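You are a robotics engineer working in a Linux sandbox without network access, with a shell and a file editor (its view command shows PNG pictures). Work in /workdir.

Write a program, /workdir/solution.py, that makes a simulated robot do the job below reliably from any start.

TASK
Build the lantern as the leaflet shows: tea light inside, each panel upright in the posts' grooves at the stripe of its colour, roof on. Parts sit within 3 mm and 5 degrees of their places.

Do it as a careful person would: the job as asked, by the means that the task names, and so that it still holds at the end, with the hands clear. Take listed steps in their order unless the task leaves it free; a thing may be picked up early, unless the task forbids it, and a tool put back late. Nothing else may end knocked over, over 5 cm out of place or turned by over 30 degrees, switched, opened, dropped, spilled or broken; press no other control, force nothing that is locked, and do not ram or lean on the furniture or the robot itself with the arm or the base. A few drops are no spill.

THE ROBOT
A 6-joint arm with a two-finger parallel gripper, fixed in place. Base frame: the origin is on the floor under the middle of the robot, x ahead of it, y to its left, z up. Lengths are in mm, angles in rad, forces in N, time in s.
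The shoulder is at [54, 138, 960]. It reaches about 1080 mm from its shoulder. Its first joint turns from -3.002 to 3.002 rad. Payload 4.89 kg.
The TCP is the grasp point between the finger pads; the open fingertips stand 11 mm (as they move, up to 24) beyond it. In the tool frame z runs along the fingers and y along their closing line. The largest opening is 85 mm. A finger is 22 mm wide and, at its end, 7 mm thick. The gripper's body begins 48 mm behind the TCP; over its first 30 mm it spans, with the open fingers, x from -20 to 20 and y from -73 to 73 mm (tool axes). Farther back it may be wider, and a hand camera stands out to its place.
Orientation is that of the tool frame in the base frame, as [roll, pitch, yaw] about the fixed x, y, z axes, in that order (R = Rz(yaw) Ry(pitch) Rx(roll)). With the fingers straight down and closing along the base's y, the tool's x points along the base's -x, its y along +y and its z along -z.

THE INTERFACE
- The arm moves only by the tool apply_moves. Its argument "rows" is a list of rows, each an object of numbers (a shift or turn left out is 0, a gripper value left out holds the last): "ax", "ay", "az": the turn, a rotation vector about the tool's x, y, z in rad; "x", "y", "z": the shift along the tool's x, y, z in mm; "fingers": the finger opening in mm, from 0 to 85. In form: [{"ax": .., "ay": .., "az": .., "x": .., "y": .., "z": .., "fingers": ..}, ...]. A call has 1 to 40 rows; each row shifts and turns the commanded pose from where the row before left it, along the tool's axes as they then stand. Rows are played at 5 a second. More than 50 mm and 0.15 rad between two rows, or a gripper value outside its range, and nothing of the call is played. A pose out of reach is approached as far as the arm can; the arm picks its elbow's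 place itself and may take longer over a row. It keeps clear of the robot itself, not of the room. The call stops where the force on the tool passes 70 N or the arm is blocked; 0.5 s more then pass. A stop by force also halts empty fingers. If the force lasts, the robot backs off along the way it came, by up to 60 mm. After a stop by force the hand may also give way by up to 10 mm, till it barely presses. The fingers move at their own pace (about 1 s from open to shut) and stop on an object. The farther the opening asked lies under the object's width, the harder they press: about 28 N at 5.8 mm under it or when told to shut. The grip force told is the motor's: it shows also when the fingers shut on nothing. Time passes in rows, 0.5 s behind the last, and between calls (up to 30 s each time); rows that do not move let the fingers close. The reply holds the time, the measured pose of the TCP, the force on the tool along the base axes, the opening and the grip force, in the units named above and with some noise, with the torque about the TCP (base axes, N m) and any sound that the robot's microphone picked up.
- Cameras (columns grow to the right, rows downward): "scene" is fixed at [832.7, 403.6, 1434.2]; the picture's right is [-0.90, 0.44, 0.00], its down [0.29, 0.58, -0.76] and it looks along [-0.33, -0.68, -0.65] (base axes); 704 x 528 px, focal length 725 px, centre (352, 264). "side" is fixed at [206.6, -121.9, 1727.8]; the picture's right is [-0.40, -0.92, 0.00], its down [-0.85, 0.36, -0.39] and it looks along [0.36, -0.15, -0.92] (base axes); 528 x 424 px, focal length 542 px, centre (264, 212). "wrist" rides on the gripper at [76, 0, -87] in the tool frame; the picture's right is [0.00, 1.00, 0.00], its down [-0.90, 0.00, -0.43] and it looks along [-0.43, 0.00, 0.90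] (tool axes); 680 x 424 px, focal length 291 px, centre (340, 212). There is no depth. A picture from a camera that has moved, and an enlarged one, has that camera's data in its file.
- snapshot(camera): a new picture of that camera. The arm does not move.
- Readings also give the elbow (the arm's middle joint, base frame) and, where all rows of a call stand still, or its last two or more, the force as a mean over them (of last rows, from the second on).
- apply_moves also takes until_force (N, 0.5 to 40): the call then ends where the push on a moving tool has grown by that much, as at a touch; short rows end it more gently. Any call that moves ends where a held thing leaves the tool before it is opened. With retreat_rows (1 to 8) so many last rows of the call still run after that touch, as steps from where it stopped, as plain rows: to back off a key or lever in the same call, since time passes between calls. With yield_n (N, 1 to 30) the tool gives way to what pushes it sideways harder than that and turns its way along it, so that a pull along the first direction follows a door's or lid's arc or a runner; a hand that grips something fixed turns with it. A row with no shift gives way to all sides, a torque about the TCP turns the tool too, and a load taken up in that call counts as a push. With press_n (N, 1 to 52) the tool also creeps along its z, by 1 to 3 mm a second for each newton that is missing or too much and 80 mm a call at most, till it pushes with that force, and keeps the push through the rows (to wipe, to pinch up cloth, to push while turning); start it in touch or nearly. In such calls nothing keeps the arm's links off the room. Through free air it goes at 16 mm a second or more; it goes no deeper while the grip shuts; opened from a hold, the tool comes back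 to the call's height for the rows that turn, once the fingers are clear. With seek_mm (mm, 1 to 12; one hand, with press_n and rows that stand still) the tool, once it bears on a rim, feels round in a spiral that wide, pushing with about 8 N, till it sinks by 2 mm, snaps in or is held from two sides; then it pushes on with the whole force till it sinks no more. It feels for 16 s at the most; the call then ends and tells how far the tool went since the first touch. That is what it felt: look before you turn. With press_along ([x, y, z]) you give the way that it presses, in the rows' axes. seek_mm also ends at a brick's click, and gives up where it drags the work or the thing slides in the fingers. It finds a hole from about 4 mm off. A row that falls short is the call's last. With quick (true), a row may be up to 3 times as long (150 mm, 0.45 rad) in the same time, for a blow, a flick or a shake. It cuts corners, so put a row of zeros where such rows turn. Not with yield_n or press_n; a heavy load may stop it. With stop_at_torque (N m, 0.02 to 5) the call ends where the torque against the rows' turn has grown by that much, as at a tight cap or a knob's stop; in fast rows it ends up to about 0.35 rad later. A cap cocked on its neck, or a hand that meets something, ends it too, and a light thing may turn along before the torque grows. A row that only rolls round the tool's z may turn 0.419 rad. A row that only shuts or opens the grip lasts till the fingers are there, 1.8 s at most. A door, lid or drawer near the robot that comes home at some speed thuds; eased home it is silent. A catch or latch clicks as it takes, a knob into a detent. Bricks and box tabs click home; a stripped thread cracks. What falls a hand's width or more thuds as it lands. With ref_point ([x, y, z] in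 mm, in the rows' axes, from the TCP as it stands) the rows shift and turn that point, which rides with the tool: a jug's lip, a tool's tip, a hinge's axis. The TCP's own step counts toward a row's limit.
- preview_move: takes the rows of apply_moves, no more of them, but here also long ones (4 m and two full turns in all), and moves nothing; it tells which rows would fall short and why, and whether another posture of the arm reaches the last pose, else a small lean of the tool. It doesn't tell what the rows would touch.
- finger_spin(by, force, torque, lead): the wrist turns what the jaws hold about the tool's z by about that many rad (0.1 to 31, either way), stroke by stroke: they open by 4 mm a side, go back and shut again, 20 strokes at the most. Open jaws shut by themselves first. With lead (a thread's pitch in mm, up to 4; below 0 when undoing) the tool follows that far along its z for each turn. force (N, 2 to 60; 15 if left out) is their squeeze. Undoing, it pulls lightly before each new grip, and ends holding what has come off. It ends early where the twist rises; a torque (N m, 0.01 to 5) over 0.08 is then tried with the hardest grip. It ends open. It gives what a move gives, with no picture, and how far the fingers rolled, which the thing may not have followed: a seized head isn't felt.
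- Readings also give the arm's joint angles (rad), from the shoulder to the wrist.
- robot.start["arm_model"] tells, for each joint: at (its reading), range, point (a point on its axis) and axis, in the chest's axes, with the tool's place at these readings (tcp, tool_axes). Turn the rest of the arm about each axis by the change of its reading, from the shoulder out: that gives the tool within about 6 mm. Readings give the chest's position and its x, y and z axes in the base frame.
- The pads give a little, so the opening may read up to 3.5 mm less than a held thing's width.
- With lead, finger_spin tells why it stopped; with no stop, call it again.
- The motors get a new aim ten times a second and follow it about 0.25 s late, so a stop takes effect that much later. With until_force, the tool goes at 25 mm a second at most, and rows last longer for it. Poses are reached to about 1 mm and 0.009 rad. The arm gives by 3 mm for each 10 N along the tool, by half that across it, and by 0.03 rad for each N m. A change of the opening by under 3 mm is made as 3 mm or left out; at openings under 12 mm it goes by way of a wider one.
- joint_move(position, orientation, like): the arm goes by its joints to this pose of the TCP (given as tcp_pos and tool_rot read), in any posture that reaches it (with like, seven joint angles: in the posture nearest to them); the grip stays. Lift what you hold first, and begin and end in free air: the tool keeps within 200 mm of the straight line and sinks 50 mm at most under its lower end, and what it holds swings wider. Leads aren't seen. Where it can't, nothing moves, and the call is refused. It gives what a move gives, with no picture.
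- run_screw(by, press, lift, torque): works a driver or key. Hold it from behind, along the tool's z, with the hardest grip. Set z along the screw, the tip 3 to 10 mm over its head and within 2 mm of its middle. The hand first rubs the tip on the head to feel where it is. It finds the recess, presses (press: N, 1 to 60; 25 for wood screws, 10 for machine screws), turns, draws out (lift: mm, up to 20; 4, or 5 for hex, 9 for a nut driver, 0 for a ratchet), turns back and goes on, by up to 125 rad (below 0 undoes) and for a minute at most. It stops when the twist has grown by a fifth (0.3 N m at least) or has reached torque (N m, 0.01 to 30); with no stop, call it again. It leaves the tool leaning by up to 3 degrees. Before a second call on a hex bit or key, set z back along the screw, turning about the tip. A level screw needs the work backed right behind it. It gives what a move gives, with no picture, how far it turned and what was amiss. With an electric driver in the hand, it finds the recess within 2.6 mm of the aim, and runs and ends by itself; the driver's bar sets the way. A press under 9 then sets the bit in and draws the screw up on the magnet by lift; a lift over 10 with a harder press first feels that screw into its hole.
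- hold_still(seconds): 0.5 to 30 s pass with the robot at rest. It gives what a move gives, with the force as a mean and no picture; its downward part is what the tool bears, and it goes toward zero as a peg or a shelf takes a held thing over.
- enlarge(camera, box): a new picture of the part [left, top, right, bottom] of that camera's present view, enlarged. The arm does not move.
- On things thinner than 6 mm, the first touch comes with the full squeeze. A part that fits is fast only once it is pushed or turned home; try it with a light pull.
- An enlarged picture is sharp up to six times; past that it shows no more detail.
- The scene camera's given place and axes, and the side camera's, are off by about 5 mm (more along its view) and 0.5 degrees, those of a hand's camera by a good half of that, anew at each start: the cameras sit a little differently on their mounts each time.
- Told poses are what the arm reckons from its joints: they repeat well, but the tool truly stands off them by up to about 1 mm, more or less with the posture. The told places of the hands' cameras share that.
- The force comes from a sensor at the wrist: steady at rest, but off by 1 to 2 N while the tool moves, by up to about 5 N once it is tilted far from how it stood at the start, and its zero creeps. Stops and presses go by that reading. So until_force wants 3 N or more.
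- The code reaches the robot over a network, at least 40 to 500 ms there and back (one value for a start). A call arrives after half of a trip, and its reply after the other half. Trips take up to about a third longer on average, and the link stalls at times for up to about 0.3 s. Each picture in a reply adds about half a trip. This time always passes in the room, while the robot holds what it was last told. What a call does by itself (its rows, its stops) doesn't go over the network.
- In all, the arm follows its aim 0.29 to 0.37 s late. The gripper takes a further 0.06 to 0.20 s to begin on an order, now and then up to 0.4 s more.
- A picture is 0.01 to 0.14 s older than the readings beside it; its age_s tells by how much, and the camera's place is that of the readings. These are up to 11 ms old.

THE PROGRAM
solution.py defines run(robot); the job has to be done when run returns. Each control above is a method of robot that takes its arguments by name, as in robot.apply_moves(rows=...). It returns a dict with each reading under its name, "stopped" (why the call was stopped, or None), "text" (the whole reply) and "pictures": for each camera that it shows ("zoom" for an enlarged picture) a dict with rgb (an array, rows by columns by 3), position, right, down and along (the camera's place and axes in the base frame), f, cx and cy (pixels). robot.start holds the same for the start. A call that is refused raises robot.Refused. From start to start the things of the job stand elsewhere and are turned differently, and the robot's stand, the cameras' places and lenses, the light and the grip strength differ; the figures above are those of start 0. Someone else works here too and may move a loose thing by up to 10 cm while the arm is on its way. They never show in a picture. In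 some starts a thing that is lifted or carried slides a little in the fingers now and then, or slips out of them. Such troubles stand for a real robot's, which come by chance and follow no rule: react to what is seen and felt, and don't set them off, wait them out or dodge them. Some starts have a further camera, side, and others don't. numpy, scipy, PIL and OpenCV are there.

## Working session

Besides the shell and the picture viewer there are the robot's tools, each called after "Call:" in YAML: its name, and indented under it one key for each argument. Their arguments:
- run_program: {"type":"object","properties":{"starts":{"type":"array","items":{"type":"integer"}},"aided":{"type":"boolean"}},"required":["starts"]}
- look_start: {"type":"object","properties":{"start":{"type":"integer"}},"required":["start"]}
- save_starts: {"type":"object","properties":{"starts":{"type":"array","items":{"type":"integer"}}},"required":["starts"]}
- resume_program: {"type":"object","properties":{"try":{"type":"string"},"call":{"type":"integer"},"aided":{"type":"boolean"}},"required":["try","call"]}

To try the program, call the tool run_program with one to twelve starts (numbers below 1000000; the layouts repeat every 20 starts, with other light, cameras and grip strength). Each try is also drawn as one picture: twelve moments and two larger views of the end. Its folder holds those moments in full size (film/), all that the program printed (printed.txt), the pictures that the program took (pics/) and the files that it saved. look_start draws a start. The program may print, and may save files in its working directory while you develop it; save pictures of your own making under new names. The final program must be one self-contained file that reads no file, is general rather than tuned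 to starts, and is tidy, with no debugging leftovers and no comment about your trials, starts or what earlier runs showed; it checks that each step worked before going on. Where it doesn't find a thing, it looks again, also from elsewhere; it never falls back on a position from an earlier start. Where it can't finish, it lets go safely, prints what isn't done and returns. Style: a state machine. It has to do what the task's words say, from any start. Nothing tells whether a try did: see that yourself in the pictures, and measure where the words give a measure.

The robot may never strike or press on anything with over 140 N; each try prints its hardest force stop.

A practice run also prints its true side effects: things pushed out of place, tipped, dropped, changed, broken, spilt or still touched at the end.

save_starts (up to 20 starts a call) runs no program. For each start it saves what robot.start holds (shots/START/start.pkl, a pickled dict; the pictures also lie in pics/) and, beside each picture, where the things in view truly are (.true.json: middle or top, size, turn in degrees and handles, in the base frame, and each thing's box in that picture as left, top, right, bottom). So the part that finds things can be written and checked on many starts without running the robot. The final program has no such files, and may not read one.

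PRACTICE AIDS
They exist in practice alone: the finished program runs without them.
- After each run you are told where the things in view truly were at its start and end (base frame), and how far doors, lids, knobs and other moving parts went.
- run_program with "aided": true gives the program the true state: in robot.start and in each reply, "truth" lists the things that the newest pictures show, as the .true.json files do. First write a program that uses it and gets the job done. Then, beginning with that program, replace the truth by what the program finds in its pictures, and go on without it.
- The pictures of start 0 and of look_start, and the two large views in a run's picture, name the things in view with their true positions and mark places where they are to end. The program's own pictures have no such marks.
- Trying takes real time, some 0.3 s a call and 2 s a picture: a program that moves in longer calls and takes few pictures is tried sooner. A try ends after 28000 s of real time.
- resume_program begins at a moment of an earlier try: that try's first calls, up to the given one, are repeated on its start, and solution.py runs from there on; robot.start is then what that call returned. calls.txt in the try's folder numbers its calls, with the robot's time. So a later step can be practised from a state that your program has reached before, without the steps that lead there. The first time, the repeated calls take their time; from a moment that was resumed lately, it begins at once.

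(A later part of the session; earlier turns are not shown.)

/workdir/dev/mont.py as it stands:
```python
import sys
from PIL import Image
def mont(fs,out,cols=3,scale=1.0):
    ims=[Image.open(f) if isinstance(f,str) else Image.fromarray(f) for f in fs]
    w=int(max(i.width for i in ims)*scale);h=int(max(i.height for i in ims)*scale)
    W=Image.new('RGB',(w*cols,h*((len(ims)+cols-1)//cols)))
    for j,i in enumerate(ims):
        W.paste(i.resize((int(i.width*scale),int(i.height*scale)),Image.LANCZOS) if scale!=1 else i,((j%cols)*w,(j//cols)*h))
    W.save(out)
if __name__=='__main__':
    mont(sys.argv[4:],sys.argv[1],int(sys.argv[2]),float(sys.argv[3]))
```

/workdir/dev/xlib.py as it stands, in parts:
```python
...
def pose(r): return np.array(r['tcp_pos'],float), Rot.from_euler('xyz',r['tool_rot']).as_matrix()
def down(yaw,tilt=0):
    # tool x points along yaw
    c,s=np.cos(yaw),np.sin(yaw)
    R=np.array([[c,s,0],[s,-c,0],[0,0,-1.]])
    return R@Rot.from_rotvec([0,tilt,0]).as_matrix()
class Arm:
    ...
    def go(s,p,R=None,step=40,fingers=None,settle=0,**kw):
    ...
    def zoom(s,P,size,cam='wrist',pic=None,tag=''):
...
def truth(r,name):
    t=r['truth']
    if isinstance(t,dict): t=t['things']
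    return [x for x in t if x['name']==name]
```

```bash
cd /workdir; d=$(ls -d runs/* | tail -1); head -24 $d/printed.txt | cut -c1-150; python3 dev/mont.py pics/a.png 4 0.75 $(ls $d/pics/*.png | grep -v 000_ )
```

```text
go [ 631.8  115.5 1030. ] err [-0.3  0.5  0.3] [0. 0. 0.] t 1.0 F [-0.2, 0.4, -0.6] w 85.3 0.0 None -0.03 [2.967, -2.967]
go [ 833. -142.  950.] err [ 0.4 -0.2 -0.3] [0.0017 0.002  0.0004] t 3.6 F [-0.7, 1.0, -0.1] w 36.3 0.1 None -1.21 [4.189, -1.745]
go [ 833. -142.  866.] err [ 0.6 -0.1  0.5] [-0.001  -0.0012  0.0034] t 5.2 F [0.2, 0.2, 0.7] w 36.3 0.0 None -1.211 [4.189, -1.745]
go [ 833. -142.  866.] err [-0.3 -0.2  0.1] [-0.0024 -0.0027 -0.0056] t 7.2 F [0.5, 0.4, 0.7] w 18.1 25.8 None -1.203 [4.189, -1.745]
go [ 833. -142. 1000.] err [-0.4 -0.3 -0.2] [0.001  0.0012 0.0004] t 9.4 F [0.1, 0.6, -0.4] w 18.1 25.7 None -1.21 [4.189, -1.745]
go [ 593. -266. 1000.] err [ 1.  -0.7  0.1] [0.001  0.0012 0.0004] t 11.5 F [0.8, 0.7, -0.1] w 18.1 25.8 None -1.546 [4.538, -1.396]
go [ 593. -266.  885.] err [-0.2  0.1 -0.7] [0.001  0.0012 0.0004] t 13.3 F [0.4, 0.4, 0.5] w 18.1 25.9 None -1.546 [4.538, -1.396]
go [ 593. -266. 1000.] err [-0.3  0.1  0.5] [-0.001  -0.0012  0.0004] t 15.6 F [0.0, 0.3, -0.2] w 18.1 25.5 None -1.546 [4.538, -1.396]
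go [ 653. -296.  880.] err [-0.3  0.   1.9] [-0.0028  0.0029  0.0023] t 17.2 F [-2.0, 1.9, 6.4] w 18.1 25.8 None -1.295 [4.363, -1.745]
go [ 653. -296.  950.] err [ 0.1 -0.2 -1.3] [ 0.0042 -0.0031  0.0013] t 18.4 F [0.0, 0.4, -0.2] w 18.1 25.7 None -1.299 [4.363, -1.745]
go [ 653. -296.  950.] err [-0.8  0.6 -0.7] [ 0.0041 -0.021   0.006 ] t 21.6 F [-1.9, -1.5, 0.4] w 18.1 26.0 None -0.264 [3.316, -2.793]
go [ 593. -266. 1000.] err [ 0.  -0.1  0.1] [-0.0014 -0.0062  0.0054] t 24.8 F [0.4, 0.2, -0.6] w 18.1 26.1 None -1.553 [4.538, -1.396]
go [ 833. -142. 1000.] err [ 0.4 -0.9 -1.1] [ 0.0022  0.0055 -0.0036] t 27.0 F [-0.2, 0.2, -0.3] w 18.1 25.8 None -1.206 [4.189, -1.745]
go [ 833. -142.  890.] err [ 0.1 -0.1 -0.4] [-0.0005  0.0025 -0.0016] t 28.6 F [0.2, 0.3, 0.6] w 18.1 25.9 None -1.206 [4.189, -1.745]
go [ 833. -142.  866.] err [0.  0.  0.6] [-0.0001 -0.0047  0.0054] t 30.3 F [-0.2, 0.2, 0.2] w 18.1 26.4 None -1.215 [4.189, -1.745]
go [ 833.  -142.   866.6] err [0. 0. 0.] [-0.0007  0.0053 -0.0016] t 32.1 F [0.1, 0.3, 0.5] w 36.3 0.2 None -1.206 [4.189, -1.745]
go [ 833. -142.  950.] err [-0.4  0.2 -0.4] [ 0.0012 -0.0032 -0.0016] t 33.4 F [0.1, 0.2, -0.2] w 36.3 0.1 None -1.206 [4.189, -1.745]
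go [ 783. -218.  930.] err [-0.2 -0.4 -0.1] [ 0.0027 -0.0045 -0.0016] t 34.8 F [0.5, 0.6, 0.3] w 24.4 0.0 None -1.326 [4.363, -1.745]
go [ 783. -218.  850.] err [-0.1 -0.4  0.2] [ 0.0001  0.0047 -0.0016] t 36.4 F [-0.3, 0.4, 0.3] w 24.4 0.0 None -1.325 [4.363, -1.745]
go [ 783. -218.  850.] err [ 0.3 -0.4  0.3] [-0.0089 -0.001   0.0014] t 38.4 F [0.2, -2.0, 2.8] w 3.1 21.2 None -1.326 [4.363, -1.745]
go [ 783. -218. 1000.] err [-0.2 -0.6 -0.5] [ 0.0048 -0.0021  0.0034] t 40.8 F [0.0, 0.7, -0.2] w 2.7 21.0 None -1.333 [4.363, -1.571]
go [ 593. -266. 1000.] err [-0.3  0.7  0.2] [ 0.0052  0.0029 -0.0036] t 42.8 F [0.4, 0.4, 0.2] w 2.7 21.2 None -1.541 [4.538, -1.396]
go [ 593. -266.  885.] err [ 0.5 -0.5  0.1] [-0.0048  0.0021  0.0054] t 44.5 F [0.1, 0.5, 0.5] w 2.7 20.8 None -1.548 [4.538, -1.396]
go [ 593. -266. 1000.] err [-0.4  0.1  0.3] [ 0.0018 -0.001  -0.0036] t 46.8 F [0.1, 0.5, -0.4] w 2.7 20.8 None -1.541 [4.538, -1.396]
```

View /workdir/pics/a.png

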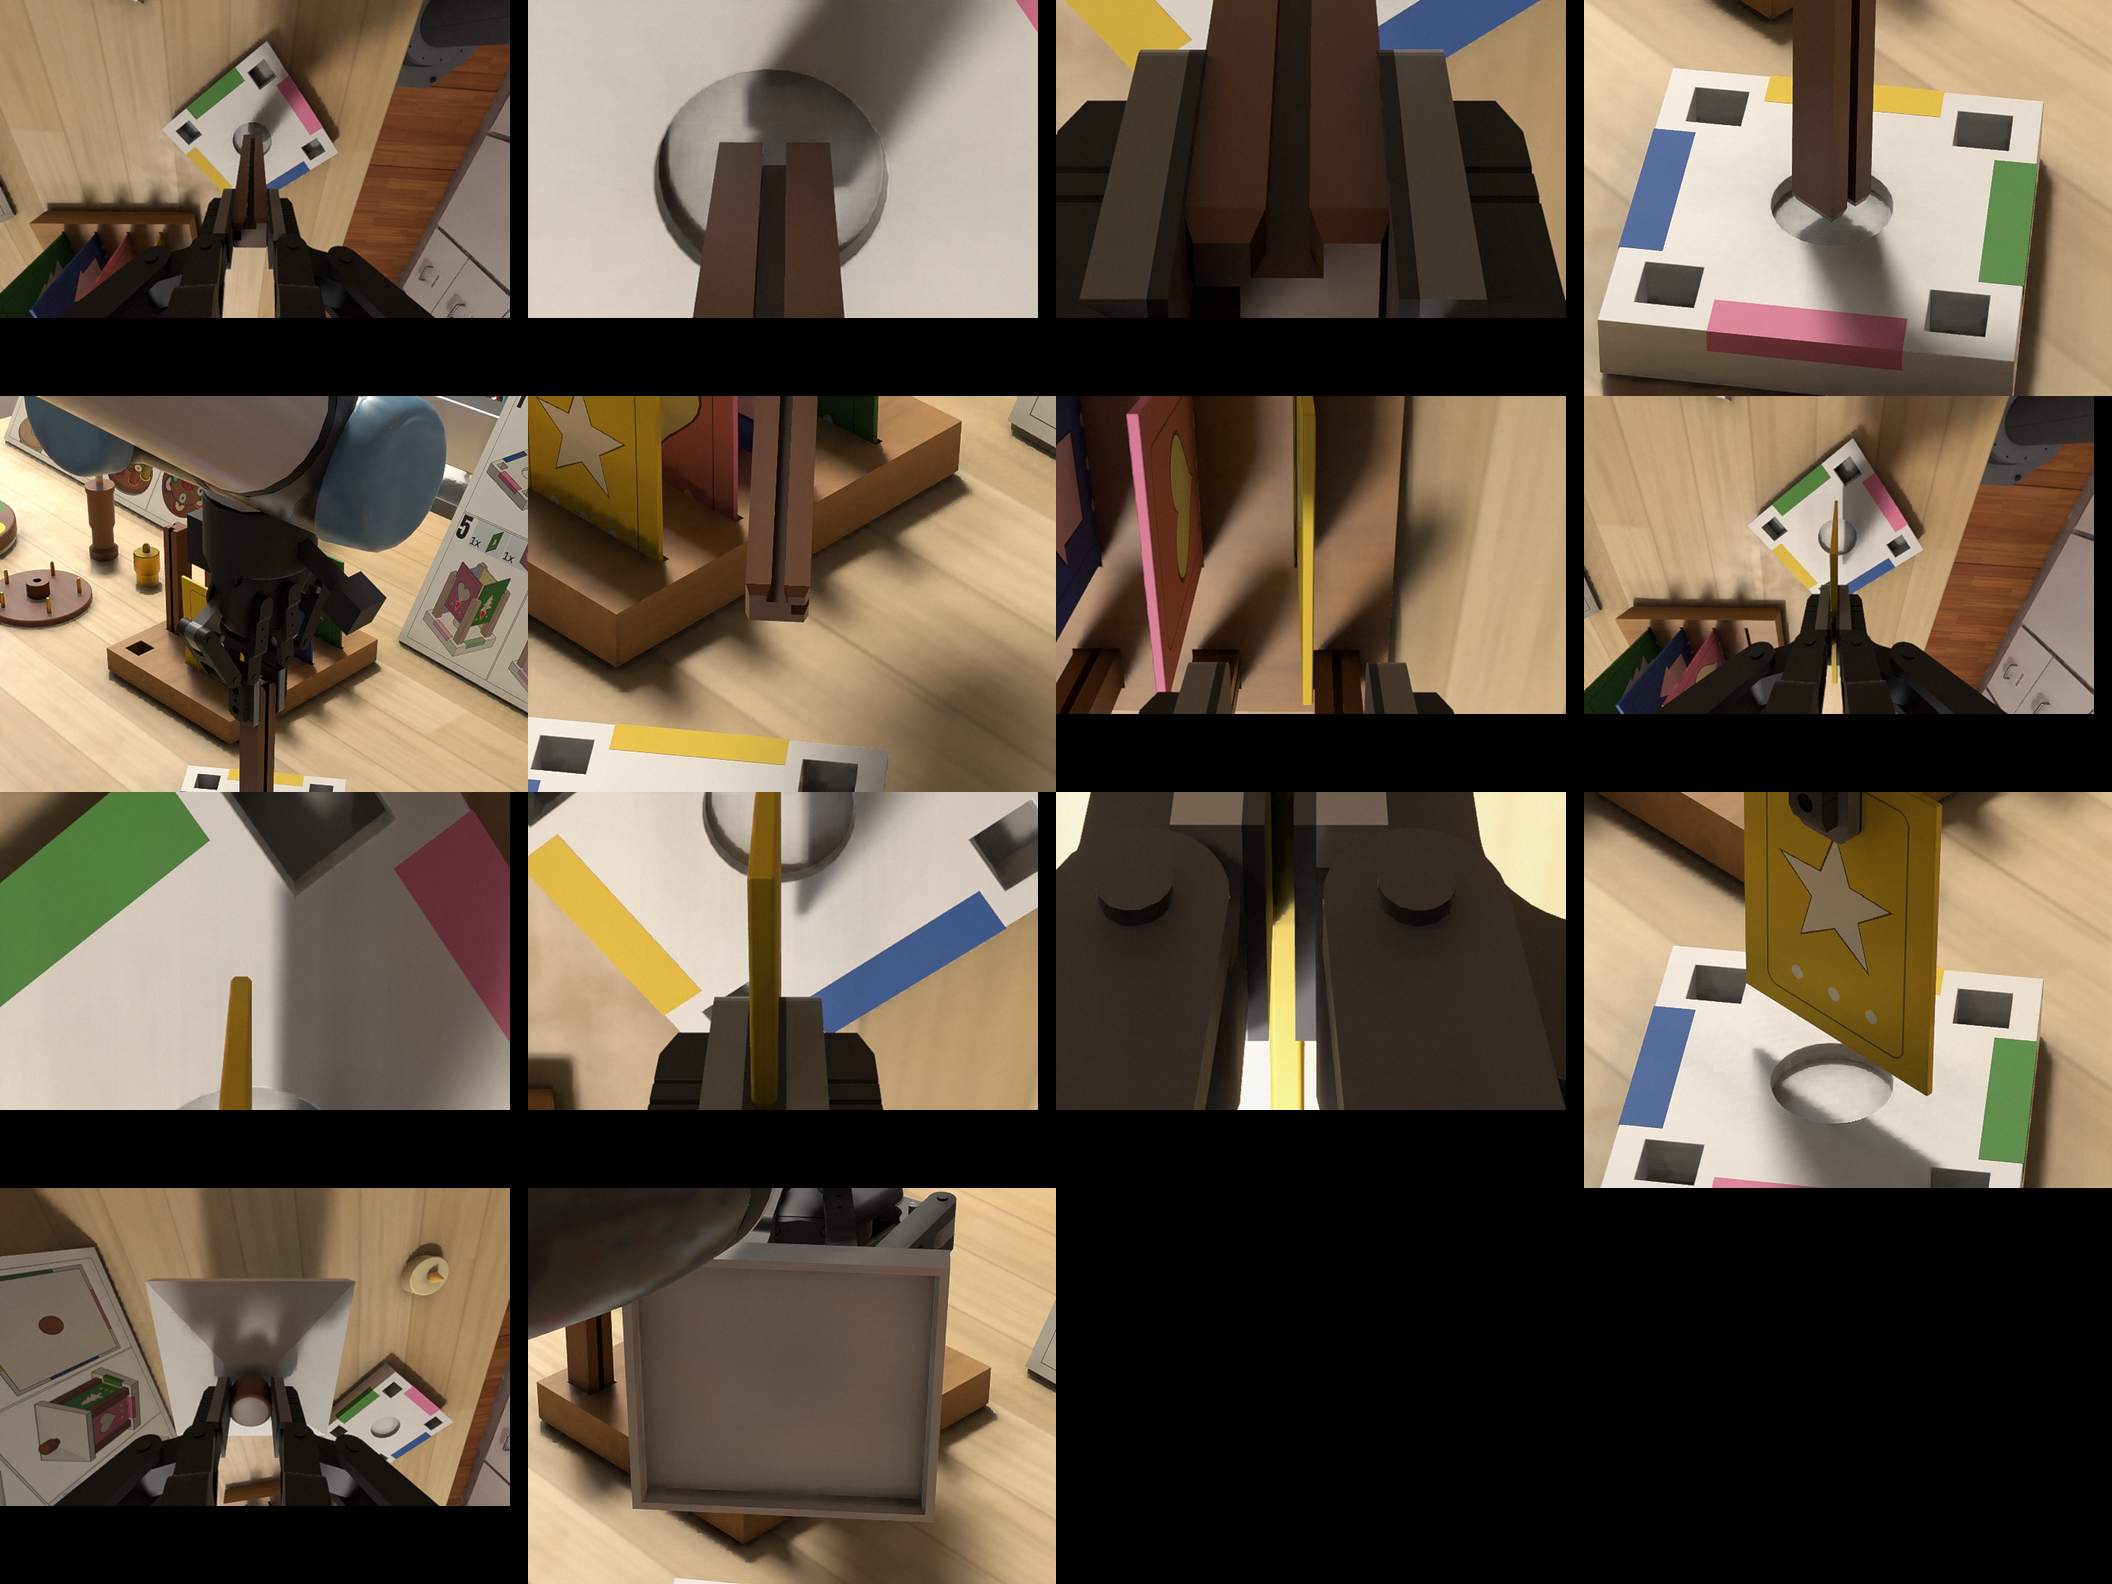

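```bash
cd /workdir; mkdir -p src; cat > dev/x6.py <<'EOF'
def run(robot):
    a=Arm(robot); s=robot.start
    seen={}
    def note(r):
        for t in r.get('truth',[]): seen.setdefault(t['name'],t)
    def snap(tag,cam='wrist'):
        r=robot.snapshot(camera=cam); a.log.append(dict(tag=tag,pic=r['pictures'][cam],tcp=a.r['tcp_pos'],rot=a.r['tool_rot'],w=a.r['grip_width'],truth=r['truth'])); note(r)
    note(s)
    B=np.array(truth(s,'lantern base')[0]['centre']); B[2]=759
    T=np.array(truth(s,'battery tea light')[0]['centre']); Q=np.array(truth(s,'lantern roof')[0]['centre'])
    H=np.array(truth(s,'heart panel')[0]['centre'])
    home=lambda P: np.arctan2(-P[1],60-P[0])
    import builtins; pr=builtins.print; builtins.print=lambda *a,**k:None
    a.go([a.p[0],a.p[1],1100])
    f=home(B)
    a.go([B[0],B[1],1100],down(f),settle=1); snap('high')
    for yaw,ax,ay in ((0,0,0),(0,.38,0),(0,-.38,0),(0,0,-.42),(1.75,0,0),(-1.75,0,0)):
        R=down(f+yaw)@Rot.from_rotvec([ax,ay,0]).as_matrix()
        a.go(B-R@[-15,0,130],R,settle=2); a.zoom(B,330,tag='cal')
    a.go(B+[0,0,50],down(f),fingers=0,settle=4); p,R=pose(a.r); a.zoom(p+R@[11,0,8],60,tag='finger')
    a.go([B[0],B[1],950],fingers=85)
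    a.go([T[0],T[1],950],down(home(T)),settle=1); snap('tea_far')
    a.go([T[0],T[1],830],settle=1); a.zoom(T,90,tag='tea'); a.go([T[0],T[1],950])
    a.go([Q[0],Q[1],950],down(home(Q)),settle=1); snap('roof_far')
    a.go([Q[0],Q[1],870],settle=1); a.zoom(Q,280,tag='roof'); a.go([Q[0],Q[1],1030])
    R=down(home(H),-.2)
    a.go(H*[1,1,0]+[0,0,1030]+60*R[:,0]*[1,1,0],R,settle=1); snap('holder_far')
    builtins.print=pr
    pickle.dump(dict(log=a.log,seen=seen,start={k:v for k,v in s.items()}),open('log.pkl','wb'))
EOF
cat dev/xlib.py dev/x6.py > solution.py
```

```text
(no output)
```

Call:
run_program:
  starts: [20,21,22,23,24,25,26,27,28,29]
  aided: true

```text
start 20: the program ran to its end; ended at 39 s after 30 calls; force stops 0; side effects: none; picture: runs/009_start20/film.png
truly, at the start (base frame, mm): lantern base middle [486.0, -215.0, 747.0], turned 130.0 degrees; grooved post middle [638.0, -16.0, 806.0], turned -106.0 degrees; grooved post middle [734.0, -44.0, 806.0], turned -106.0 degrees; grooved post middle [686.0, -30.0, 806.0], turned 74.0 degrees; grooved post middle [782.0, -57.0, 806.0], turned -16.0 degrees; heart panel middle [664.0, -117.0, 798.0], turned -106.0 degrees; tree panel middle [741.0, -139.0, 798.0], turned -106.0 degrees; star panel middle [626.0, -106.0, 798.0], turned -106.0 degrees; house panel middle [703.0, -128.0, 798.0], turned -106.0 degrees; battery tea light middle [574.0, -347.0, 753.0], turned 91.0 degrees; lantern roof middle [456.0, -518.0, 761.0], turned 99.0 degrees; pincushion top middle [742.0, 85.0, 754.0], turned 45.0 degrees; china thimble middle [799.0, 141.0, 747.0], turned -135.0 degrees; parts holder middle [693.0, -96.0, 748.0], turned -106.0 degrees; upper tier middle [852.0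, 17.0, 747.0], turned -135.0 degrees
truly, at the end (base frame, mm): lantern base middle [486.0, -215.0, 747.0], turned 130.0 degrees; grooved post middle [638.0, -16.0, 806.0], turned -106.0 degrees; grooved post middle [734.0, -44.0, 806.0], turned -106.0 degrees; grooved post middle [686.0, -30.0, 806.0], turned 74.0 degrees; grooved post middle [782.0, -57.0, 806.0], turned -16.0 degrees; heart panel middle [664.0, -117.0, 798.0], turned -106.0 degrees; tree panel middle [741.0, -139.0, 798.0], turned -106.0 degrees; star panel middle [626.0, -106.0, 798.0], turned -106.0 degrees; house panel middle [703.0, -128.0, 798.0], turned -106.0 degrees; battery tea light middle [574.0, -347.0, 753.0], turned 91.0 degrees; lantern roof middle [456.0, -518.0, 761.0], turned 99.0 degrees; parts holder middle [693.0, -96.0, 748.0], turned -106.0 degrees; pincushion top middle [742.0, 85.0, 754.0], turned 45.0 degrees; upper tier middle [852.0, 17.0, 747.0], turned -135.0 degrees; brass thumb nut middle [902.0, -89.0, 758.0], turned -135.0 degrees; china thimble middle [799.0, 141.0, 747.0], turned -135.0 degrees

start 21: the program ran to its end; ended at 41 s after 30 calls; force stops 0; side effects: none; picture: runs/009_start21/film.png
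truly, at the start (base frame, mm): lantern base middle [457.0, -318.0, 747.0], turned 90.0 degrees; grooved post middle [690.0, -2.0, 806.0], turned -156.0 degrees; grooved post middle [731.0, -94.0, 806.0], turned -156.0 degrees; grooved post middle [710.0, -48.0, 806.0], turned 24.0 degrees; grooved post middle [751.0, -139.0, 806.0], turned -66.0 degrees; heart panel middle [629.0, -87.0, 798.0], turned -156.0 degrees; tree panel middle [662.0, -160.0, 798.0], turned -156.0 degrees; star panel middle [613.0, -51.0, 798.0], turned -156.0 degrees; house panel middle [646.0, -124.0, 798.0], turned -156.0 degrees; battery tea light middle [339.0, -391.0, 753.0], turned 167.0 degrees; lantern roof middle [465.0, -624.0, 761.0], turned 26.0 degrees; parts holder middle [665.0, -95.0, 748.0], turned -156.0 degrees; lantern leaflet middle [781.0, -399.0, 868.0], turned -128.0 degrees
truly, at the end (base frame, mm): lantern base middle [457.0, -318.0, 747.0], turned 90.0 degrees; grooved post middle [690.0, -2.0, 806.0], turned -156.0 degrees; grooved post middle [731.0, -94.0, 806.0], turned -156.0 degrees; grooved post middle [710.0, -48.0, 806.0], turned 24.0 degrees; grooved post middle [751.0, -139.0, 806.0], turned -66.0 degrees; heart panel middle [629.0, -87.0, 798.0], turned -156.0 degrees; tree panel middle [662.0, -160.0, 798.0], turned -156.0 degrees; star panel middle [613.0, -51.0, 798.0], turned -156.0 degrees; house panel middle [646.0, -124.0, 798.0], turned -156.0 degrees; battery tea light middle [339.0, -391.0, 753.0], turned 167.0 degrees; lantern roof middle [465.0, -624.0, 761.0], turned 26.0 degrees; parts holder middle [665.0, -95.0, 748.0], turned -156.0 degrees; pincushion top middle [707.0, 120.0, 754.0], turned 45.0 degrees; upper tier middle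 [817.0, 53.0, 747.0], turned -135.0 degrees; brass thumb nut middle [866.0, -53.0, 758.0], turned -135.0 degrees; china thimble middle [764.0, 177.0, 747.0], turned -135.0 degrees

start 22: the program ran to its end; ended at 40 s after 30 calls; force stops 0; side effects: none; picture: runs/009_start22/film.png
truly, at the start (base frame, mm): lantern base middle [495.0, -259.0, 747.0], turned 136.0 degrees; grooved post middle [721.0, -27.0, 806.0], turned -147.0 degrees; grooved post middle [775.0, -112.0, 806.0], turned -147.0 degrees; grooved post middle [748.0, -69.0, 806.0], turned 33.0 degrees; grooved post middle [802.0, -154.0, 806.0], turned -57.0 degrees; heart panel middle [674.0, -121.0, 798.0], turned -147.0 degrees; tree panel middle [717.0, -188.0, 798.0], turned -147.0 degrees; star panel middle [652.0, -87.0, 798.0], turned -147.0 degrees; house panel middle [695.0, -154.0, 798.0], turned -147.0 degrees; battery tea light middle [328.0, -289.0, 753.0], turned -176.0 degrees; lantern roof middle [465.0, -454.0, 761.0], turned -150.0 degrees; parts holder middle [710.0, -123.0, 748.0], turned -147.0 degrees; lantern leaflet middle [742.0, -496.0, 868.0], turned -134.0 degrees; teal short strip middle [310.0, -531.0, 744.0], turned -136.0 degrees
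truly, at the end (base frame, mm): lantern base middle [495.0, -259.0, 747.0], turned 136.0 degrees; grooved post middle [721.0, -27.0, 806.0], turned -147.0 degrees; grooved post middle [775.0, -112.0, 806.0], turned -147.0 degrees; grooved post middle [748.0, -69.0, 806.0], turned 33.0 degrees; grooved post middle [802.0, -154.0, 806.0], turned -57.0 degrees; heart panel middle [674.0, -121.0, 798.0], turned -147.0 degrees; tree panel middle [717.0, -188.0, 798.0], turned -147.0 degrees; star panel middle [652.0, -87.0, 798.0], turned -147.0 degrees; house panel middle [695.0, -154.0, 798.0], turned -147.0 degrees; battery tea light middle [328.0, -289.0, 753.0], turned -176.0 degrees; lantern roof middle [465.0, -454.0, 761.0], turned -150.0 degrees; parts holder middle [710.0, -123.0, 748.0], turned -147.0 degrees; pincushion top middle [742.0, 155.0, 754.0], turned 45.0 degrees; brass thumb nut middle [902.0, -18.0, 758.0], turned -135.0 degrees; upper tier middle [852.0, 88.0, 747.0], turned -135.0 degrees; turned post middle [958.0, 39.0, 795.0], turned -135.0 degrees

start 23: the program ran to its end; ended at 39 s after 30 calls; force stops 0; side effects: none; picture: runs/009_start23/film.png
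truly, at the start (base frame, mm): lantern base middle [593.0, -265.0, 747.0], turned -94.0 degrees; grooved post middle [833.0, -142.0, 806.0], turned -131.0 degrees; grooved post middle [908.0, -208.0, 806.0], turned -131.0 degrees; grooved post middle [870.0, -175.0, 806.0], turned 49.0 degrees; grooved post middle [945.0, -241.0, 806.0], turned -41.0 degrees; heart panel middle [813.0, -245.0, 798.0], turned -131.0 degrees; tree panel middle [873.0, -298.0, 798.0], turned -131.0 degrees; star panel middle [783.0, -218.0, 798.0], turned -131.0 degrees; house panel middle [843.0, -271.0, 798.0], turned -131.0 degrees; battery tea light middle [431.0, -379.0, 753.0], turned -76.0 degrees; lantern roof middle [571.0, -500.0, 761.0], turned -146.0 degrees; pincushion top middle [849.0, 49.0, 754.0], turned 45.0 degrees
truly, at the end (base frame, mm): lantern base middle [593.0, -265.0, 747.0], turned -94.0 degrees; grooved post middle [833.0, -142.0, 806.0], turned -131.0 degrees; grooved post middle [908.0, -208.0, 806.0], turned -131.0 degrees; grooved post middle [870.0, -175.0, 806.0], turned 49.0 degrees; grooved post middle [945.0, -241.0, 806.0], turned -41.0 degrees; heart panel middle [813.0, -245.0, 798.0], turned -131.0 degrees; tree panel middle [873.0, -298.0, 798.0], turned -131.0 degrees; star panel middle [783.0, -218.0, 798.0], turned -131.0 degrees; house panel middle [843.0, -271.0, 798.0], turned -131.0 degrees; battery tea light middle [431.0, -379.0, 753.0], turned -76.0 degrees; lantern roof middle [571.0, -500.0, 761.0], turned -146.0 degrees; parts holder middle [849.0, -237.0, 748.0], turned -131.0 degrees; brass thumb nut middle [1008.0, -124.0, 758.0], turned -135.0 degrees; pincushion top middle [849.0, 49.0, 754.0], turned 45.0 degrees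; upper tier middle [958.0, -18.0, 747.0], turned -135.0 degrees; turned post middle [1064.0, -67.0, 795.0], turned -135.0 degrees

start 24: the program ran to its end; ended at 53 s after 30 calls; force stops 0; side effects: none; picture: runs/009_start24/film.png
truly, at the start (base frame, mm): lantern base middle [558.0, -224.0, 747.0], turned -61.0 degrees; grooved post middle [789.0, -180.0, 806.0], turned -129.0 degrees; grooved post middle [867.0, -243.0, 806.0], turned -129.0 degrees; grooved post middle [828.0, -212.0, 806.0], turned 51.0 degrees; grooved post middle [906.0, -274.0, 806.0], turned -39.0 degrees; heart panel middle [774.0, -284.0, 798.0], turned -129.0 degrees; tree panel middle [837.0, -334.0, 798.0], turned -129.0 degrees; star panel middle [743.0, -259.0, 798.0], turned -129.0 degrees; house panel middle [806.0, -309.0, 798.0], turned -129.0 degrees; battery tea light middle [636.0, -344.0, 753.0], turned 169.0 degrees; lantern roof middle [566.0, -597.0, 761.0], turned -143.0 degrees; orange strip middle [260.0, -539.0, 744.0], turned -134.0 degrees; blue short strip middle [294.0, -590.0, 744.0], turned -133.0 degrees; pink long strip middle [362.0, -607.0, 744.0], turned -134.0 degrees; teal short strip middle [416.0, -637.0, 744.0], turned -136.0 degrees; white square middle [362.0, -692.0, 744.0], turned -138.0 degrees
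truly, at the end (base frame, mm): lantern base middle [558.0, -224.0, 747.0], turned -61.0 degrees; grooved post middle [789.0, -180.0, 806.0], turned -129.0 degrees; grooved post middle [867.0, -243.0, 806.0], turned -129.0 degrees; grooved post middle [828.0, -212.0, 806.0], turned 51.0 degrees; grooved post middle [906.0, -274.0, 806.0], turned -39.0 degrees; heart panel middle [774.0, -284.0, 798.0], turned -129.0 degrees; tree panel middle [837.0, -334.0, 798.0], turned -129.0 degrees; star panel middle [743.0, -259.0, 798.0], turned -129.0 degrees; house panel middle [806.0, -309.0, 798.0], turned -129.0 degrees; battery tea light middle [636.0, -344.0, 753.0], turned 169.0 degrees; lantern roof middle [566.0, -597.0, 761.0], turned -143.0 degrees; parts holder middle [810.0, -275.0, 748.0], turned -129.0 degrees; lantern leaflet middle [925.0, -478.0, 868.0], turned -137.0 degrees; brass thumb nut middle [1008.0, -124.0, 758.0], turned -135.0 degrees; pincushion top middle [849.0, 49.0, 754.0], turned 45.0 degrees; upper tier middle [958.0, -18.0, 747.0], turned -135.0 degrees

start 25: the program ran to its end; ended at 42 s after 30 calls; force stops 0; side effects: none; picture: runs/009_start25/film.png
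truly, at the start (base frame, mm): lantern base middle [471.0, -395.0, 747.0], turned 53.0 degrees; grooved post middle [698.0, -204.0, 806.0], turned -107.0 degrees; grooved post middle [794.0, -233.0, 806.0], turned -107.0 degrees; grooved post middle [746.0, -219.0, 806.0], turned 73.0 degrees; grooved post middle [842.0, -248.0, 806.0], turned -17.0 degrees; heart panel middle [723.0, -306.0, 798.0], turned -107.0 degrees; tree panel middle [799.0, -329.0, 798.0], turned -107.0 degrees; star panel middle [684.0, -294.0, 798.0], turned -107.0 degrees; house panel middle [761.0, -318.0, 798.0], turned -107.0 degrees; battery tea light middle [370.0, -460.0, 753.0], turned -167.0 degrees; lantern roof middle [494.0, -633.0, 761.0], turned -128.0 degrees; pincushion top middle [778.0, -21.0, 754.0], turned 45.0 degrees; china thimble middle [834.0, 35.0, 747.0], turned -135.0 degrees
truly, at the end (base frame, mm): lantern base middle [471.0, -395.0, 747.0], turned 53.0 degrees; grooved post middle [698.0, -204.0, 806.0], turned -107.0 degrees; grooved post middle [794.0, -233.0, 806.0], turned -107.0 degrees; grooved post middle [746.0, -219.0, 806.0], turned 73.0 degrees; grooved post middle [842.0, -248.0, 806.0], turned -17.0 degrees; heart panel middle [723.0, -306.0, 798.0], turned -107.0 degrees; tree panel middle [799.0, -329.0, 798.0], turned -107.0 degrees; star panel middle [684.0, -294.0, 798.0], turned -107.0 degrees; house panel middle [761.0, -318.0, 798.0], turned -107.0 degrees; battery tea light middle [370.0, -460.0, 753.0], turned -167.0 degrees; lantern roof middle [494.0, -633.0, 761.0], turned -128.0 degrees; parts holder middle [752.0, -285.0, 748.0], turned -107.0 degrees; brass thumb nut middle [937.0, -194.0, 758.0], turned -135.0 degrees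; pincushion top middle [778.0, -21.0, 754.0], turned 45.0 degrees; upper tier middle [887.0, -88.0, 747.0], turned -135.0 degrees; lantern leaflet middle [838.0, -611.0, 868.0], turned -136.0 degrees

start 26: the program ran to its end; ended at 41 s after 30 calls; force stops 0; side effects: none; picture: runs/009_start26/film.png
truly, at the start (base frame, mm): lantern base middle [508.0, -362.0, 747.0], turned 123.0 degrees; grooved post middle [763.0, -65.0, 806.0], turned -168.0 degrees; grooved post middle [785.0, -163.0, 806.0], turned -168.0 degrees; grooved post middle [774.0, -114.0, 806.0], turned 12.0 degrees; grooved post middle [796.0, -212.0, 806.0], turned -78.0 degrees; heart panel middle [687.0, -136.0, 798.0], turned -168.0 degrees; tree panel middle [704.0, -215.0, 798.0], turned -168.0 degrees; star panel middle [678.0, -97.0, 798.0], turned -168.0 degrees; house panel middle [696.0, -176.0, 798.0], turned -168.0 degrees; battery tea light middle [365.0, -475.0, 753.0], turned -107.0 degrees; lantern roof middle [488.0, -607.0, 761.0], turned -140.0 degrees; parts holder middle [720.0, -152.0, 748.0], turned -168.0 degrees; pincushion top middle [778.0, 49.0, 754.0], turned 45.0 degrees
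truly, at the end (base frame, mm): lantern base middle [508.0, -362.0, 747.0], turned 123.0 degrees; grooved post middle [763.0, -65.0, 806.0], turned -168.0 degrees; grooved post middle [785.0, -163.0, 806.0], turned -168.0 degrees; grooved post middle [774.0, -114.0, 806.0], turned 12.0 degrees; grooved post middle [796.0, -212.0, 806.0], turned -78.0 degrees; heart panel middle [687.0, -136.0, 798.0], turned -168.0 degrees; tree panel middle [704.0, -215.0, 798.0], turned -168.0 degrees; star panel middle [678.0, -97.0, 798.0], turned -168.0 degrees; house panel middle [696.0, -176.0, 798.0], turned -168.0 degrees; battery tea light middle [365.0, -475.0, 753.0], turned -107.0 degrees; lantern roof middle [488.0, -607.0, 761.0], turned -140.0 degrees; parts holder middle [720.0, -152.0, 748.0], turned -168.0 degrees; pincushion top middle [778.0, 49.0, 754.0], turned 45.0 degrees; upper tier middle [887.0, -18.0, 747.0], turned -135.0 degrees; brass thumb nut middle [937.0, -124.0, 758.0], turned -135.0 degrees; china thimble middle [834.0, 106.0, 747.0], turned -135.0 degrees

start 27: the program ran to its end; ended at 41 s after 30 calls; force stops 0; side effects: none; picture: runs/009_start27/film.png
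truly, at the start (base frame, mm): lantern base middle [448.0, -189.0, 747.0], turned -150.0 degrees; grooved post middle [599.0, 14.0, 806.0], turned -108.0 degrees; grooved post middle [694.0, -17.0, 806.0], turned -108.0 degrees; grooved post middle [646.0, -2.0, 806.0], turned 72.0 degrees; grooved post middle [741.0, -32.0, 806.0], turned -18.0 degrees; heart panel middle [622.0, -88.0, 798.0], turned -108.0 degrees; tree panel middle [698.0, -113.0, 798.0], turned -108.0 degrees; star panel middle [584.0, -76.0, 798.0], turned -108.0 degrees; house panel middle [660.0, -101.0, 798.0], turned -108.0 degrees; battery tea light middle [224.0, -317.0, 753.0], turned 1.0 degrees; lantern roof middle [433.0, -442.0, 761.0], turned 20.0 degrees; lantern leaflet middle [674.0, -530.0, 868.0], turned -129.0 degrees; parts holder middle [651.0, -67.0, 748.0], turned -108.0 degrees
truly, at the end (base frame, mm): lantern base middle [448.0, -189.0, 747.0], turned -150.0 degrees; grooved post middle [599.0, 14.0, 806.0], turned -108.0 degrees; grooved post middle [694.0, -17.0, 806.0], turned -108.0 degrees; grooved post middle [646.0, -2.0, 806.0], turned 72.0 degrees; grooved post middle [741.0, -32.0, 806.0], turned -18.0 degrees; heart panel middle [622.0, -88.0, 798.0], turned -108.0 degrees; tree panel middle [698.0, -113.0, 798.0], turned -108.0 degrees; star panel middle [584.0, -76.0, 798.0], turned -108.0 degrees; house panel middle [660.0, -101.0, 798.0], turned -108.0 degrees; battery tea light middle [224.0, -317.0, 753.0], turned 1.0 degrees; lantern roof middle [433.0, -442.0, 761.0], turned 20.0 degrees; parts holder middle [651.0, -67.0, 748.0], turned -108.0 degrees; pincushion top middle [707.0, 120.0, 754.0], turned 45.0 degrees; upper tier middle [817.0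, 53.0, 747.0], turned -135.0 degrees; brass thumb nut middle [866.0, -53.0, 758.0], turned -135.0 degrees; china thimble middle [764.0, 177.0, 747.0], turned -135.0 degrees

start 28: the program ran to its end; ended at 43 s after 30 calls; force stops 0; side effects: none; picture: runs/009_start28/film.png
truly, at the start (base frame, mm): lantern base middle [466.0, -332.0, 747.0], turned 0.0 degrees; grooved post middle [634.0, -108.0, 806.0], turned -127.0 degrees; grooved post middle [713.0, -169.0, 806.0], turned -127.0 degrees; grooved post middle [673.0, -139.0, 806.0], turned 53.0 degrees; grooved post middle [753.0, -199.0, 806.0], turned -37.0 degrees; heart panel middle [621.0, -212.0, 798.0], turned -127.0 degrees; tree panel middle [685.0, -261.0, 798.0], turned -127.0 degrees; star panel middle [590.0, -188.0, 798.0], turned -127.0 degrees; house panel middle [653.0, -236.0, 798.0], turned -127.0 degrees; battery tea light middle [304.0, -379.0, 753.0], turned -59.0 degrees; lantern roof middle [425.0, -574.0, 761.0], turned 160.0 degrees; orange strip middle [154.0, -574.0, 744.0], turned -134.0 degrees; blue short strip middle [188.0, -625.0, 744.0], turned -133.0 degrees; pink long strip middle [256.0, -642.0, 744.0], turned -134.0 degrees; teal short strip middle [310.0, -672.0, 744.0], turned -136.0 degrees; white square middle [256.0, -727.0, 744.0], turned -138.0 degrees
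truly, at the end (base frame, mm): lantern base middle [466.0, -332.0, 747.0], turned 0.0 degrees; grooved post middle [634.0, -108.0, 806.0], turned -127.0 degrees; grooved post middle [713.0, -169.0, 806.0], turned -127.0 degrees; grooved post middle [673.0, -139.0, 806.0], turned 53.0 degrees; grooved post middle [753.0, -199.0, 806.0], turned -37.0 degrees; heart panel middle [621.0, -212.0, 798.0], turned -127.0 degrees; tree panel middle [685.0, -261.0, 798.0], turned -127.0 degrees; star panel middle [590.0, -188.0, 798.0], turned -127.0 degrees; house panel middle [653.0, -236.0, 798.0], turned -127.0 degrees; battery tea light middle [304.0, -379.0, 753.0], turned -59.0 degrees; lantern roof middle [425.0, -574.0, 761.0], turned 160.0 degrees; parts holder middle [656.0, -202.0, 748.0], turned -127.0 degrees; pincushion top middle [742.0, 14.0, 754.0], turned 45.0 degrees; upper tier middle [852.0, -53.0, 747.0], turned -135.0 degrees; brass thumb nut middle [902.0, -159.0, 758.0], turned -135.0 degrees; lantern leaflet middle [826.0, -486.0, 868.0], turned -150.0 degrees

start 29: the program ran to its end; ended at 44 s after 30 calls; force stops 0; side effects: none; picture: runs/009_start29/film.png
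truly, at the start (base frame, mm): lantern base middle [529.0, -278.0, 747.0], turned -57.0 degrees; grooved post middle [786.0, -56.0, 806.0], turned -131.0 degrees; grooved post middle [862.0, -122.0, 806.0], turned -131.0 degrees; grooved post middle [824.0, -89.0, 806.0], turned 49.0 degrees; grooved post middle [900.0, -154.0, 806.0], turned -41.0 degrees; heart panel middle [768.0, -159.0, 798.0], turned -131.0 degrees; tree panel middle [828.0, -212.0, 798.0], turned -131.0 degrees; star panel middle [737.0, -133.0, 798.0], turned -131.0 degrees; house panel middle [798.0, -185.0, 798.0], turned -131.0 degrees; battery tea light middle [401.0, -372.0, 753.0], turned -17.0 degrees; lantern roof middle [648.0, -398.0, 761.0], turned 117.0 degrees; parts holder middle [803.0, -152.0, 748.0], turned -131.0 degrees; orange strip middle [260.0, -468.0, 744.0], turned -134.0 degrees; pink long strip middle [362.0, -536.0, 744.0], turned -134.0 degrees; blue short strip middle [294.0, -519.0, 744.0], turned -133.0 degrees
truly, at the end (base frame, mm): lantern base middle [529.0, -278.0, 747.0], turned -57.0 degrees; grooved post middle [786.0, -56.0, 806.0], turned -131.0 degrees; grooved post middle [862.0, -122.0, 806.0], turned -131.0 degrees; grooved post middle [824.0, -89.0, 806.0], turned 49.0 degrees; grooved post middle [900.0, -154.0, 806.0], turned -41.0 degrees; heart panel middle [768.0, -159.0, 798.0], turned -131.0 degrees; tree panel middle [828.0, -212.0, 798.0], turned -131.0 degrees; star panel middle [737.0, -133.0, 798.0], turned -131.0 degrees; house panel middle [798.0, -185.0, 798.0], turned -131.0 degrees; battery tea light middle [401.0, -372.0, 753.0], turned -17.0 degrees; lantern roof middle [648.0, -398.0, 761.0], turned 117.0 degrees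; parts holder middle [803.0, -152.0, 748.0], turned -131.0 degrees; pincushion top middle [849.0, 120.0, 754.0], turned 45.0 degrees; lantern leaflet middle [950.0, -413.0, 868.0], turned -132.0 degrees; brass thumb nut middle [1008.0, -53.0, 758.0], turned -135.0 degrees; upper tier middle [958.0, 53.0, 747.0], turned -135.0 degrees
```

```bash
cd /workdir; cat > dev/c1.py <<'EOF'
import numpy as np,pickle,glob,json,cv2
def proj(pic,P):
    q=(np.array(P,float)-pic['position'])@np.array([pic['right'],pic['down'],pic['along']]).T
    return q[:,:2]/q[:,2:]*pic['f']+[pic['cx']-.5,pic['cy']-.5]
def loc(t,pts):
    a=np.radians(t['yaw']);R=np.array([[np.cos(a),-np.sin(a),0],[np.sin(a),np.cos(a),0],[0,0,1]])
    return np.array(pts,float)@R.T+[*t['centre'][:2],735]
S={}
def stats(pic,seen,kind):
    im=cv2.GaussianBlur(pic['rgb'].astype(np.float32),(0,0),.7)+6
    C=np.dstack([np.log(im[...,1]/im[...,0]),np.log(im[...,2]/im[...,1]),im.mean(2)])
    def get(P):
        u=np.round(proj(pic,P)).astype(int);ok=(u[:,0]>0)&(u[:,1]>0)&(u[:,0]<im.shape[1])&(u[:,1]<im.shape[0])
        return np.median(C[u[ok,1],u[ok,0]],0) if ok.mean()>.7 else None
    ring=lambda r,z:[(r*np.cos(a),r*np.sin(a),z) for a in np.linspace(0,6.28,16)]
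    b=seen['lantern base'];wood=get(loc(b,ring(115,0)))
    if wood is None: wood=get(loc(seen['lantern roof'],ring(110,0)))
    if wood is None: return
    S.setdefault((kind,'wood'),[]).append(wood)
    it={'white':loc(b,ring(33,24)),'roof':loc(seen['lantern roof'],ring(45,16)),'knob':loc(seen['lantern roof'],ring(5,50)),'tea':loc(seen['battery tea light'],ring(13,18)),'flame':loc(seen['battery tea light'],ring(1,26)),'teawood':loc(seen['battery tea light'],ring(45,0)),'roofwood':loc(seen['lantern roof'],ring(100,0)),'post':loc(seen['grooved post'],[(0,0,z) for z in range(60,130,5)])}
    for k,(x,y) in enumerate([(1,0),(0,1),(-1,0),(0,-1)]): it['stripe%d'%k]=loc(b,[(57*x+t*y,57*y+t*x,24) for t in range(-20,21,5)])
    for n in('star','heart','house','tree'): it[n]=loc(seen[n+' panel'],[(t,0,z) for t in range(-30,31,5) for z in (105,110)])
    for n,P in it.items():
        v=get(P)
        if v is not None: S.setdefault((kind,n),[]).append([*(v-wood)[:2],v[2]/wood[2]])
for f in sorted(glob.glob('runs/009_*/log.pkl')):
    d=pickle.load(open(f,'rb'))
    for l in d['log']:
        if l['tag'] in('high',): stats(l['pic'],d['seen'],'wrist')
for i in range(20):
    s=pickle.load(open(f'shots/{i}/start.pkl','rb'));seen={}
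    for t in json.load(open(f'shots/{i}/pics/000_scene.true.json'))['things']: seen.setdefault(t['name'],t)
    stats(s['pictures']['scene'],seen,'fixed');stats(s['pictures']['side'],seen,'fixed')
for k in sorted(S,key=lambda k:k[::-1]):
    v=np.array(S[k]);print('%-6s %-9s %2d'%(*k,len(v)),' | '.join(' '.join('%6.2f'%x for x in np.percentile(v[:,j],[10,50,90])) for j in range(3)))
for f in sorted(glob.glob('runs/009_*/log.pkl')):
    d=pickle.load(open(f,'rb'));L=d['seen'].get('lantern leaflet')
    if L:
        a=np.radians(L['yaw']);R=np.array([[np.cos(a),np.sin(a)],[-np.sin(a),np.cos(a)]])
        T=[t for t in d['start']['truth'] if t['name'] in('tree panel','lantern roof','lantern base') or t['name']=='grooved post']
        print(L['size'],[(t['name'][-4:],*np.round(R@(np.array(t['centre'][:2])-L['centre'][:2])).astype(int).tolist()) for t in T if t in T[-3:] or t is T[0]])
EOF
python3 dev/c1.py; python3 - <<'EOF'
import pickle,glob,sys
sys.path.insert(0,'/workdir/dev')
from mont import mont
ims=[]
for f in sorted(glob.glob('/workdir/runs/009_*/log.pkl'))[2:10:2]:
    d=pickle.load(open(f,'rb'))
    ims+=[l['pic']['rgb'] for l in d['log'] if l['tag'] in('high','tea_far','holder_far')]
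mont(ims,'/workdir/pics/a.png',3,.8)
EOF
```

```text
fixed  flame     40  -0.12   0.01   0.05 |  -0.36  -0.05   0.02 |   0.70   0.99   1.13
wrist  flame     10  -0.07  -0.02   0.00 |  -0.37  -0.17  -0.11 |   0.69   1.01   1.05
fixed  heart     40  -0.56  -0.27  -0.07 |  -0.07   0.27   0.40 |   0.44   0.74   1.05
wrist  heart     10  -0.55  -0.50  -0.23 |  -0.11   0.24   0.42 |   0.42   0.48   1.05
fixed  house     40   0.02   0.18   0.41 |   0.12   0.55   0.75 |   0.27   0.55   1.12
wrist  house     10   0.17   0.25   0.35 |   0.50   0.70   0.84 |   0.24   0.29   0.69
fixed  knob      40  -0.27  -0.22   0.01 |  -0.13  -0.06   0.12 |   0.48   0.53   0.81
wrist  knob      10  -0.27  -0.25  -0.22 |  -0.13  -0.10  -0.05 |   0.48   0.51   0.58
fixed  post      40  -0.37  -0.24  -0.10 |  -0.33  -0.17   0.04 |   0.23   0.42   0.65
wrist  post      10  -0.51  -0.35  -0.22 |  -0.28  -0.20  -0.03 |   0.12   0.25   0.36
fixed  roof      40   0.06   0.12   0.14 |   0.13   0.23   0.27 |   1.09   1.22   1.34
wrist  roof      10   0.11   0.12   0.13 |   0.21   0.24   0.25 |   1.17   1.24   1.34
fixed  roofwood  40  -0.04  -0.01   0.02 |  -0.07  -0.02   0.02 |   0.84   0.94   1.04
wrist  roofwood  10  -0.02  -0.00   0.01 |  -0.04  -0.01   0.01 |   0.90   0.97   1.02
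fixed  star      40  -0.15  -0.05   0.01 |  -1.28  -0.47  -0.21 |   0.48   0.72   1.00
wrist  star      10  -0.14  -0.10  -0.00 |  -1.15  -1.01  -0.29 |   0.47   0.61   0.89
fixed  stripe0   40   0.07   0.44   0.64 |  -0.47  -0.25   0.08 |   0.58   0.64   0.95
wrist  stripe0   10   0.48   0.60   0.62 |  -0.43  -0.41  -0.24 |   0.58   0.60   0.66
fixed  stripe1   40  -0.02  -0.00   0.03 |  -0.85  -0.63  -0.08 |   0.92   1.00   1.08
wrist  stripe1   10  -0.02  -0.01  -0.00 |  -0.87  -0.76  -0.63 |   0.94   0.98   1.04
fixed  stripe2   40   0.12   0.37   0.57 |   0.24   0.59   0.76 |   0.60   0.65   1.23
wrist  stripe2   10   0.31   0.49   0.51 |   0.55   0.71   0.72 |   0.60   0.66   0.73
fixed  stripe3   40  -0.39  -0.33   0.05 |   0.25   0.42   0.49 |   0.92   1.02   1.15
wrist  stripe3   10  -0.39  -0.37  -0.35 |   0.44   0.48   0.50 |   0.99   1.02   1.05
fixed  tea       40  -0.03   0.04   0.05 |  -0.07   0.00   0.03 |   0.85   1.02   1.08
wrist  tea       10   0.04   0.05   0.06 |  -0.01   0.01   0.03 |   1.01   1.06   1.10
fixed  teawood   40  -0.05  -0.01   0.01 |  -0.06  -0.02   0.01 |   0.77   0.92   1.00
wrist  teawood    8  -0.02  -0.01   0.02 |  -0.05  -0.02   0.03 |   0.87   0.95   1.06
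fixed  tree      40   0.02   0.29   0.62 |  -0.51  -0.19   0.02 |   0.20   0.63   1.00
wrist  tree      10   0.05   0.28   0.66 |  -0.50  -0.14   0.16 |   0.18   0.26   0.77
fixed  white     40   0.10   0.12   0.14 |   0.14   0.24   0.27 |   1.19   1.31   1.37
wrist  white     10   0.11   0.12   0.13 |   0.22   0.24   0.25 |   1.26   1.32   1.37
fixed  wood      40  -0.21  -0.17  -0.13 |  -0.34  -0.30  -0.21 | 145.01 159.44 174.23
wrist  wood      10  -0.21  -0.18  -0.14 |  -0.33  -0.30  -0.28 | 142.54 151.91 165.91
[420.0, 193.0, 265.0] [('base', 5, -422), ('post', -324, -359), ('anel', -241, -321), ('roof', 219, -206)]
[420.0, 193.0, 265.0] [('base', 136, -305), ('post', -186, -184), ('anel', -115, -241), ('roof', 372, -110)]
[420.0, 193.0, 265.0] [('base', 1, -342), ('post', -288, -194), ('anel', -204, -232), ('roof', 162, -228)]
[420.0, 193.0, 265.0] [('base', -72, -395), ('post', -341, -168), ('anel', -250, -177), ('roof', 107, -241)]
[420.0, 193.0, 265.0] [('base', 95, -436), ('post', -125, -162), ('anel', -34, -165), ('roof', 344, -158)]
[420.0, 193.0, 265.0] [('base', 114, -410), ('post', -255, -258), ('anel', -168, -230), ('roof', 263, -223)]
[420.0, 193.0, 265.0] [('base', -123, -390), ('post', -429, -261), ('anel', -339, -244), ('roof', 83, -243)]
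[420.0, 193.0, 265.0] [('base', 235, -313), ('post', -80, -285), ('anel', 10, -265), ('roof', 391, -124)]
[420.0, 193.0, 265.0] [('base', 181, -403), ('post', -159, -210), ('anel', -68, -225), ('roof', 191, -234)]
```

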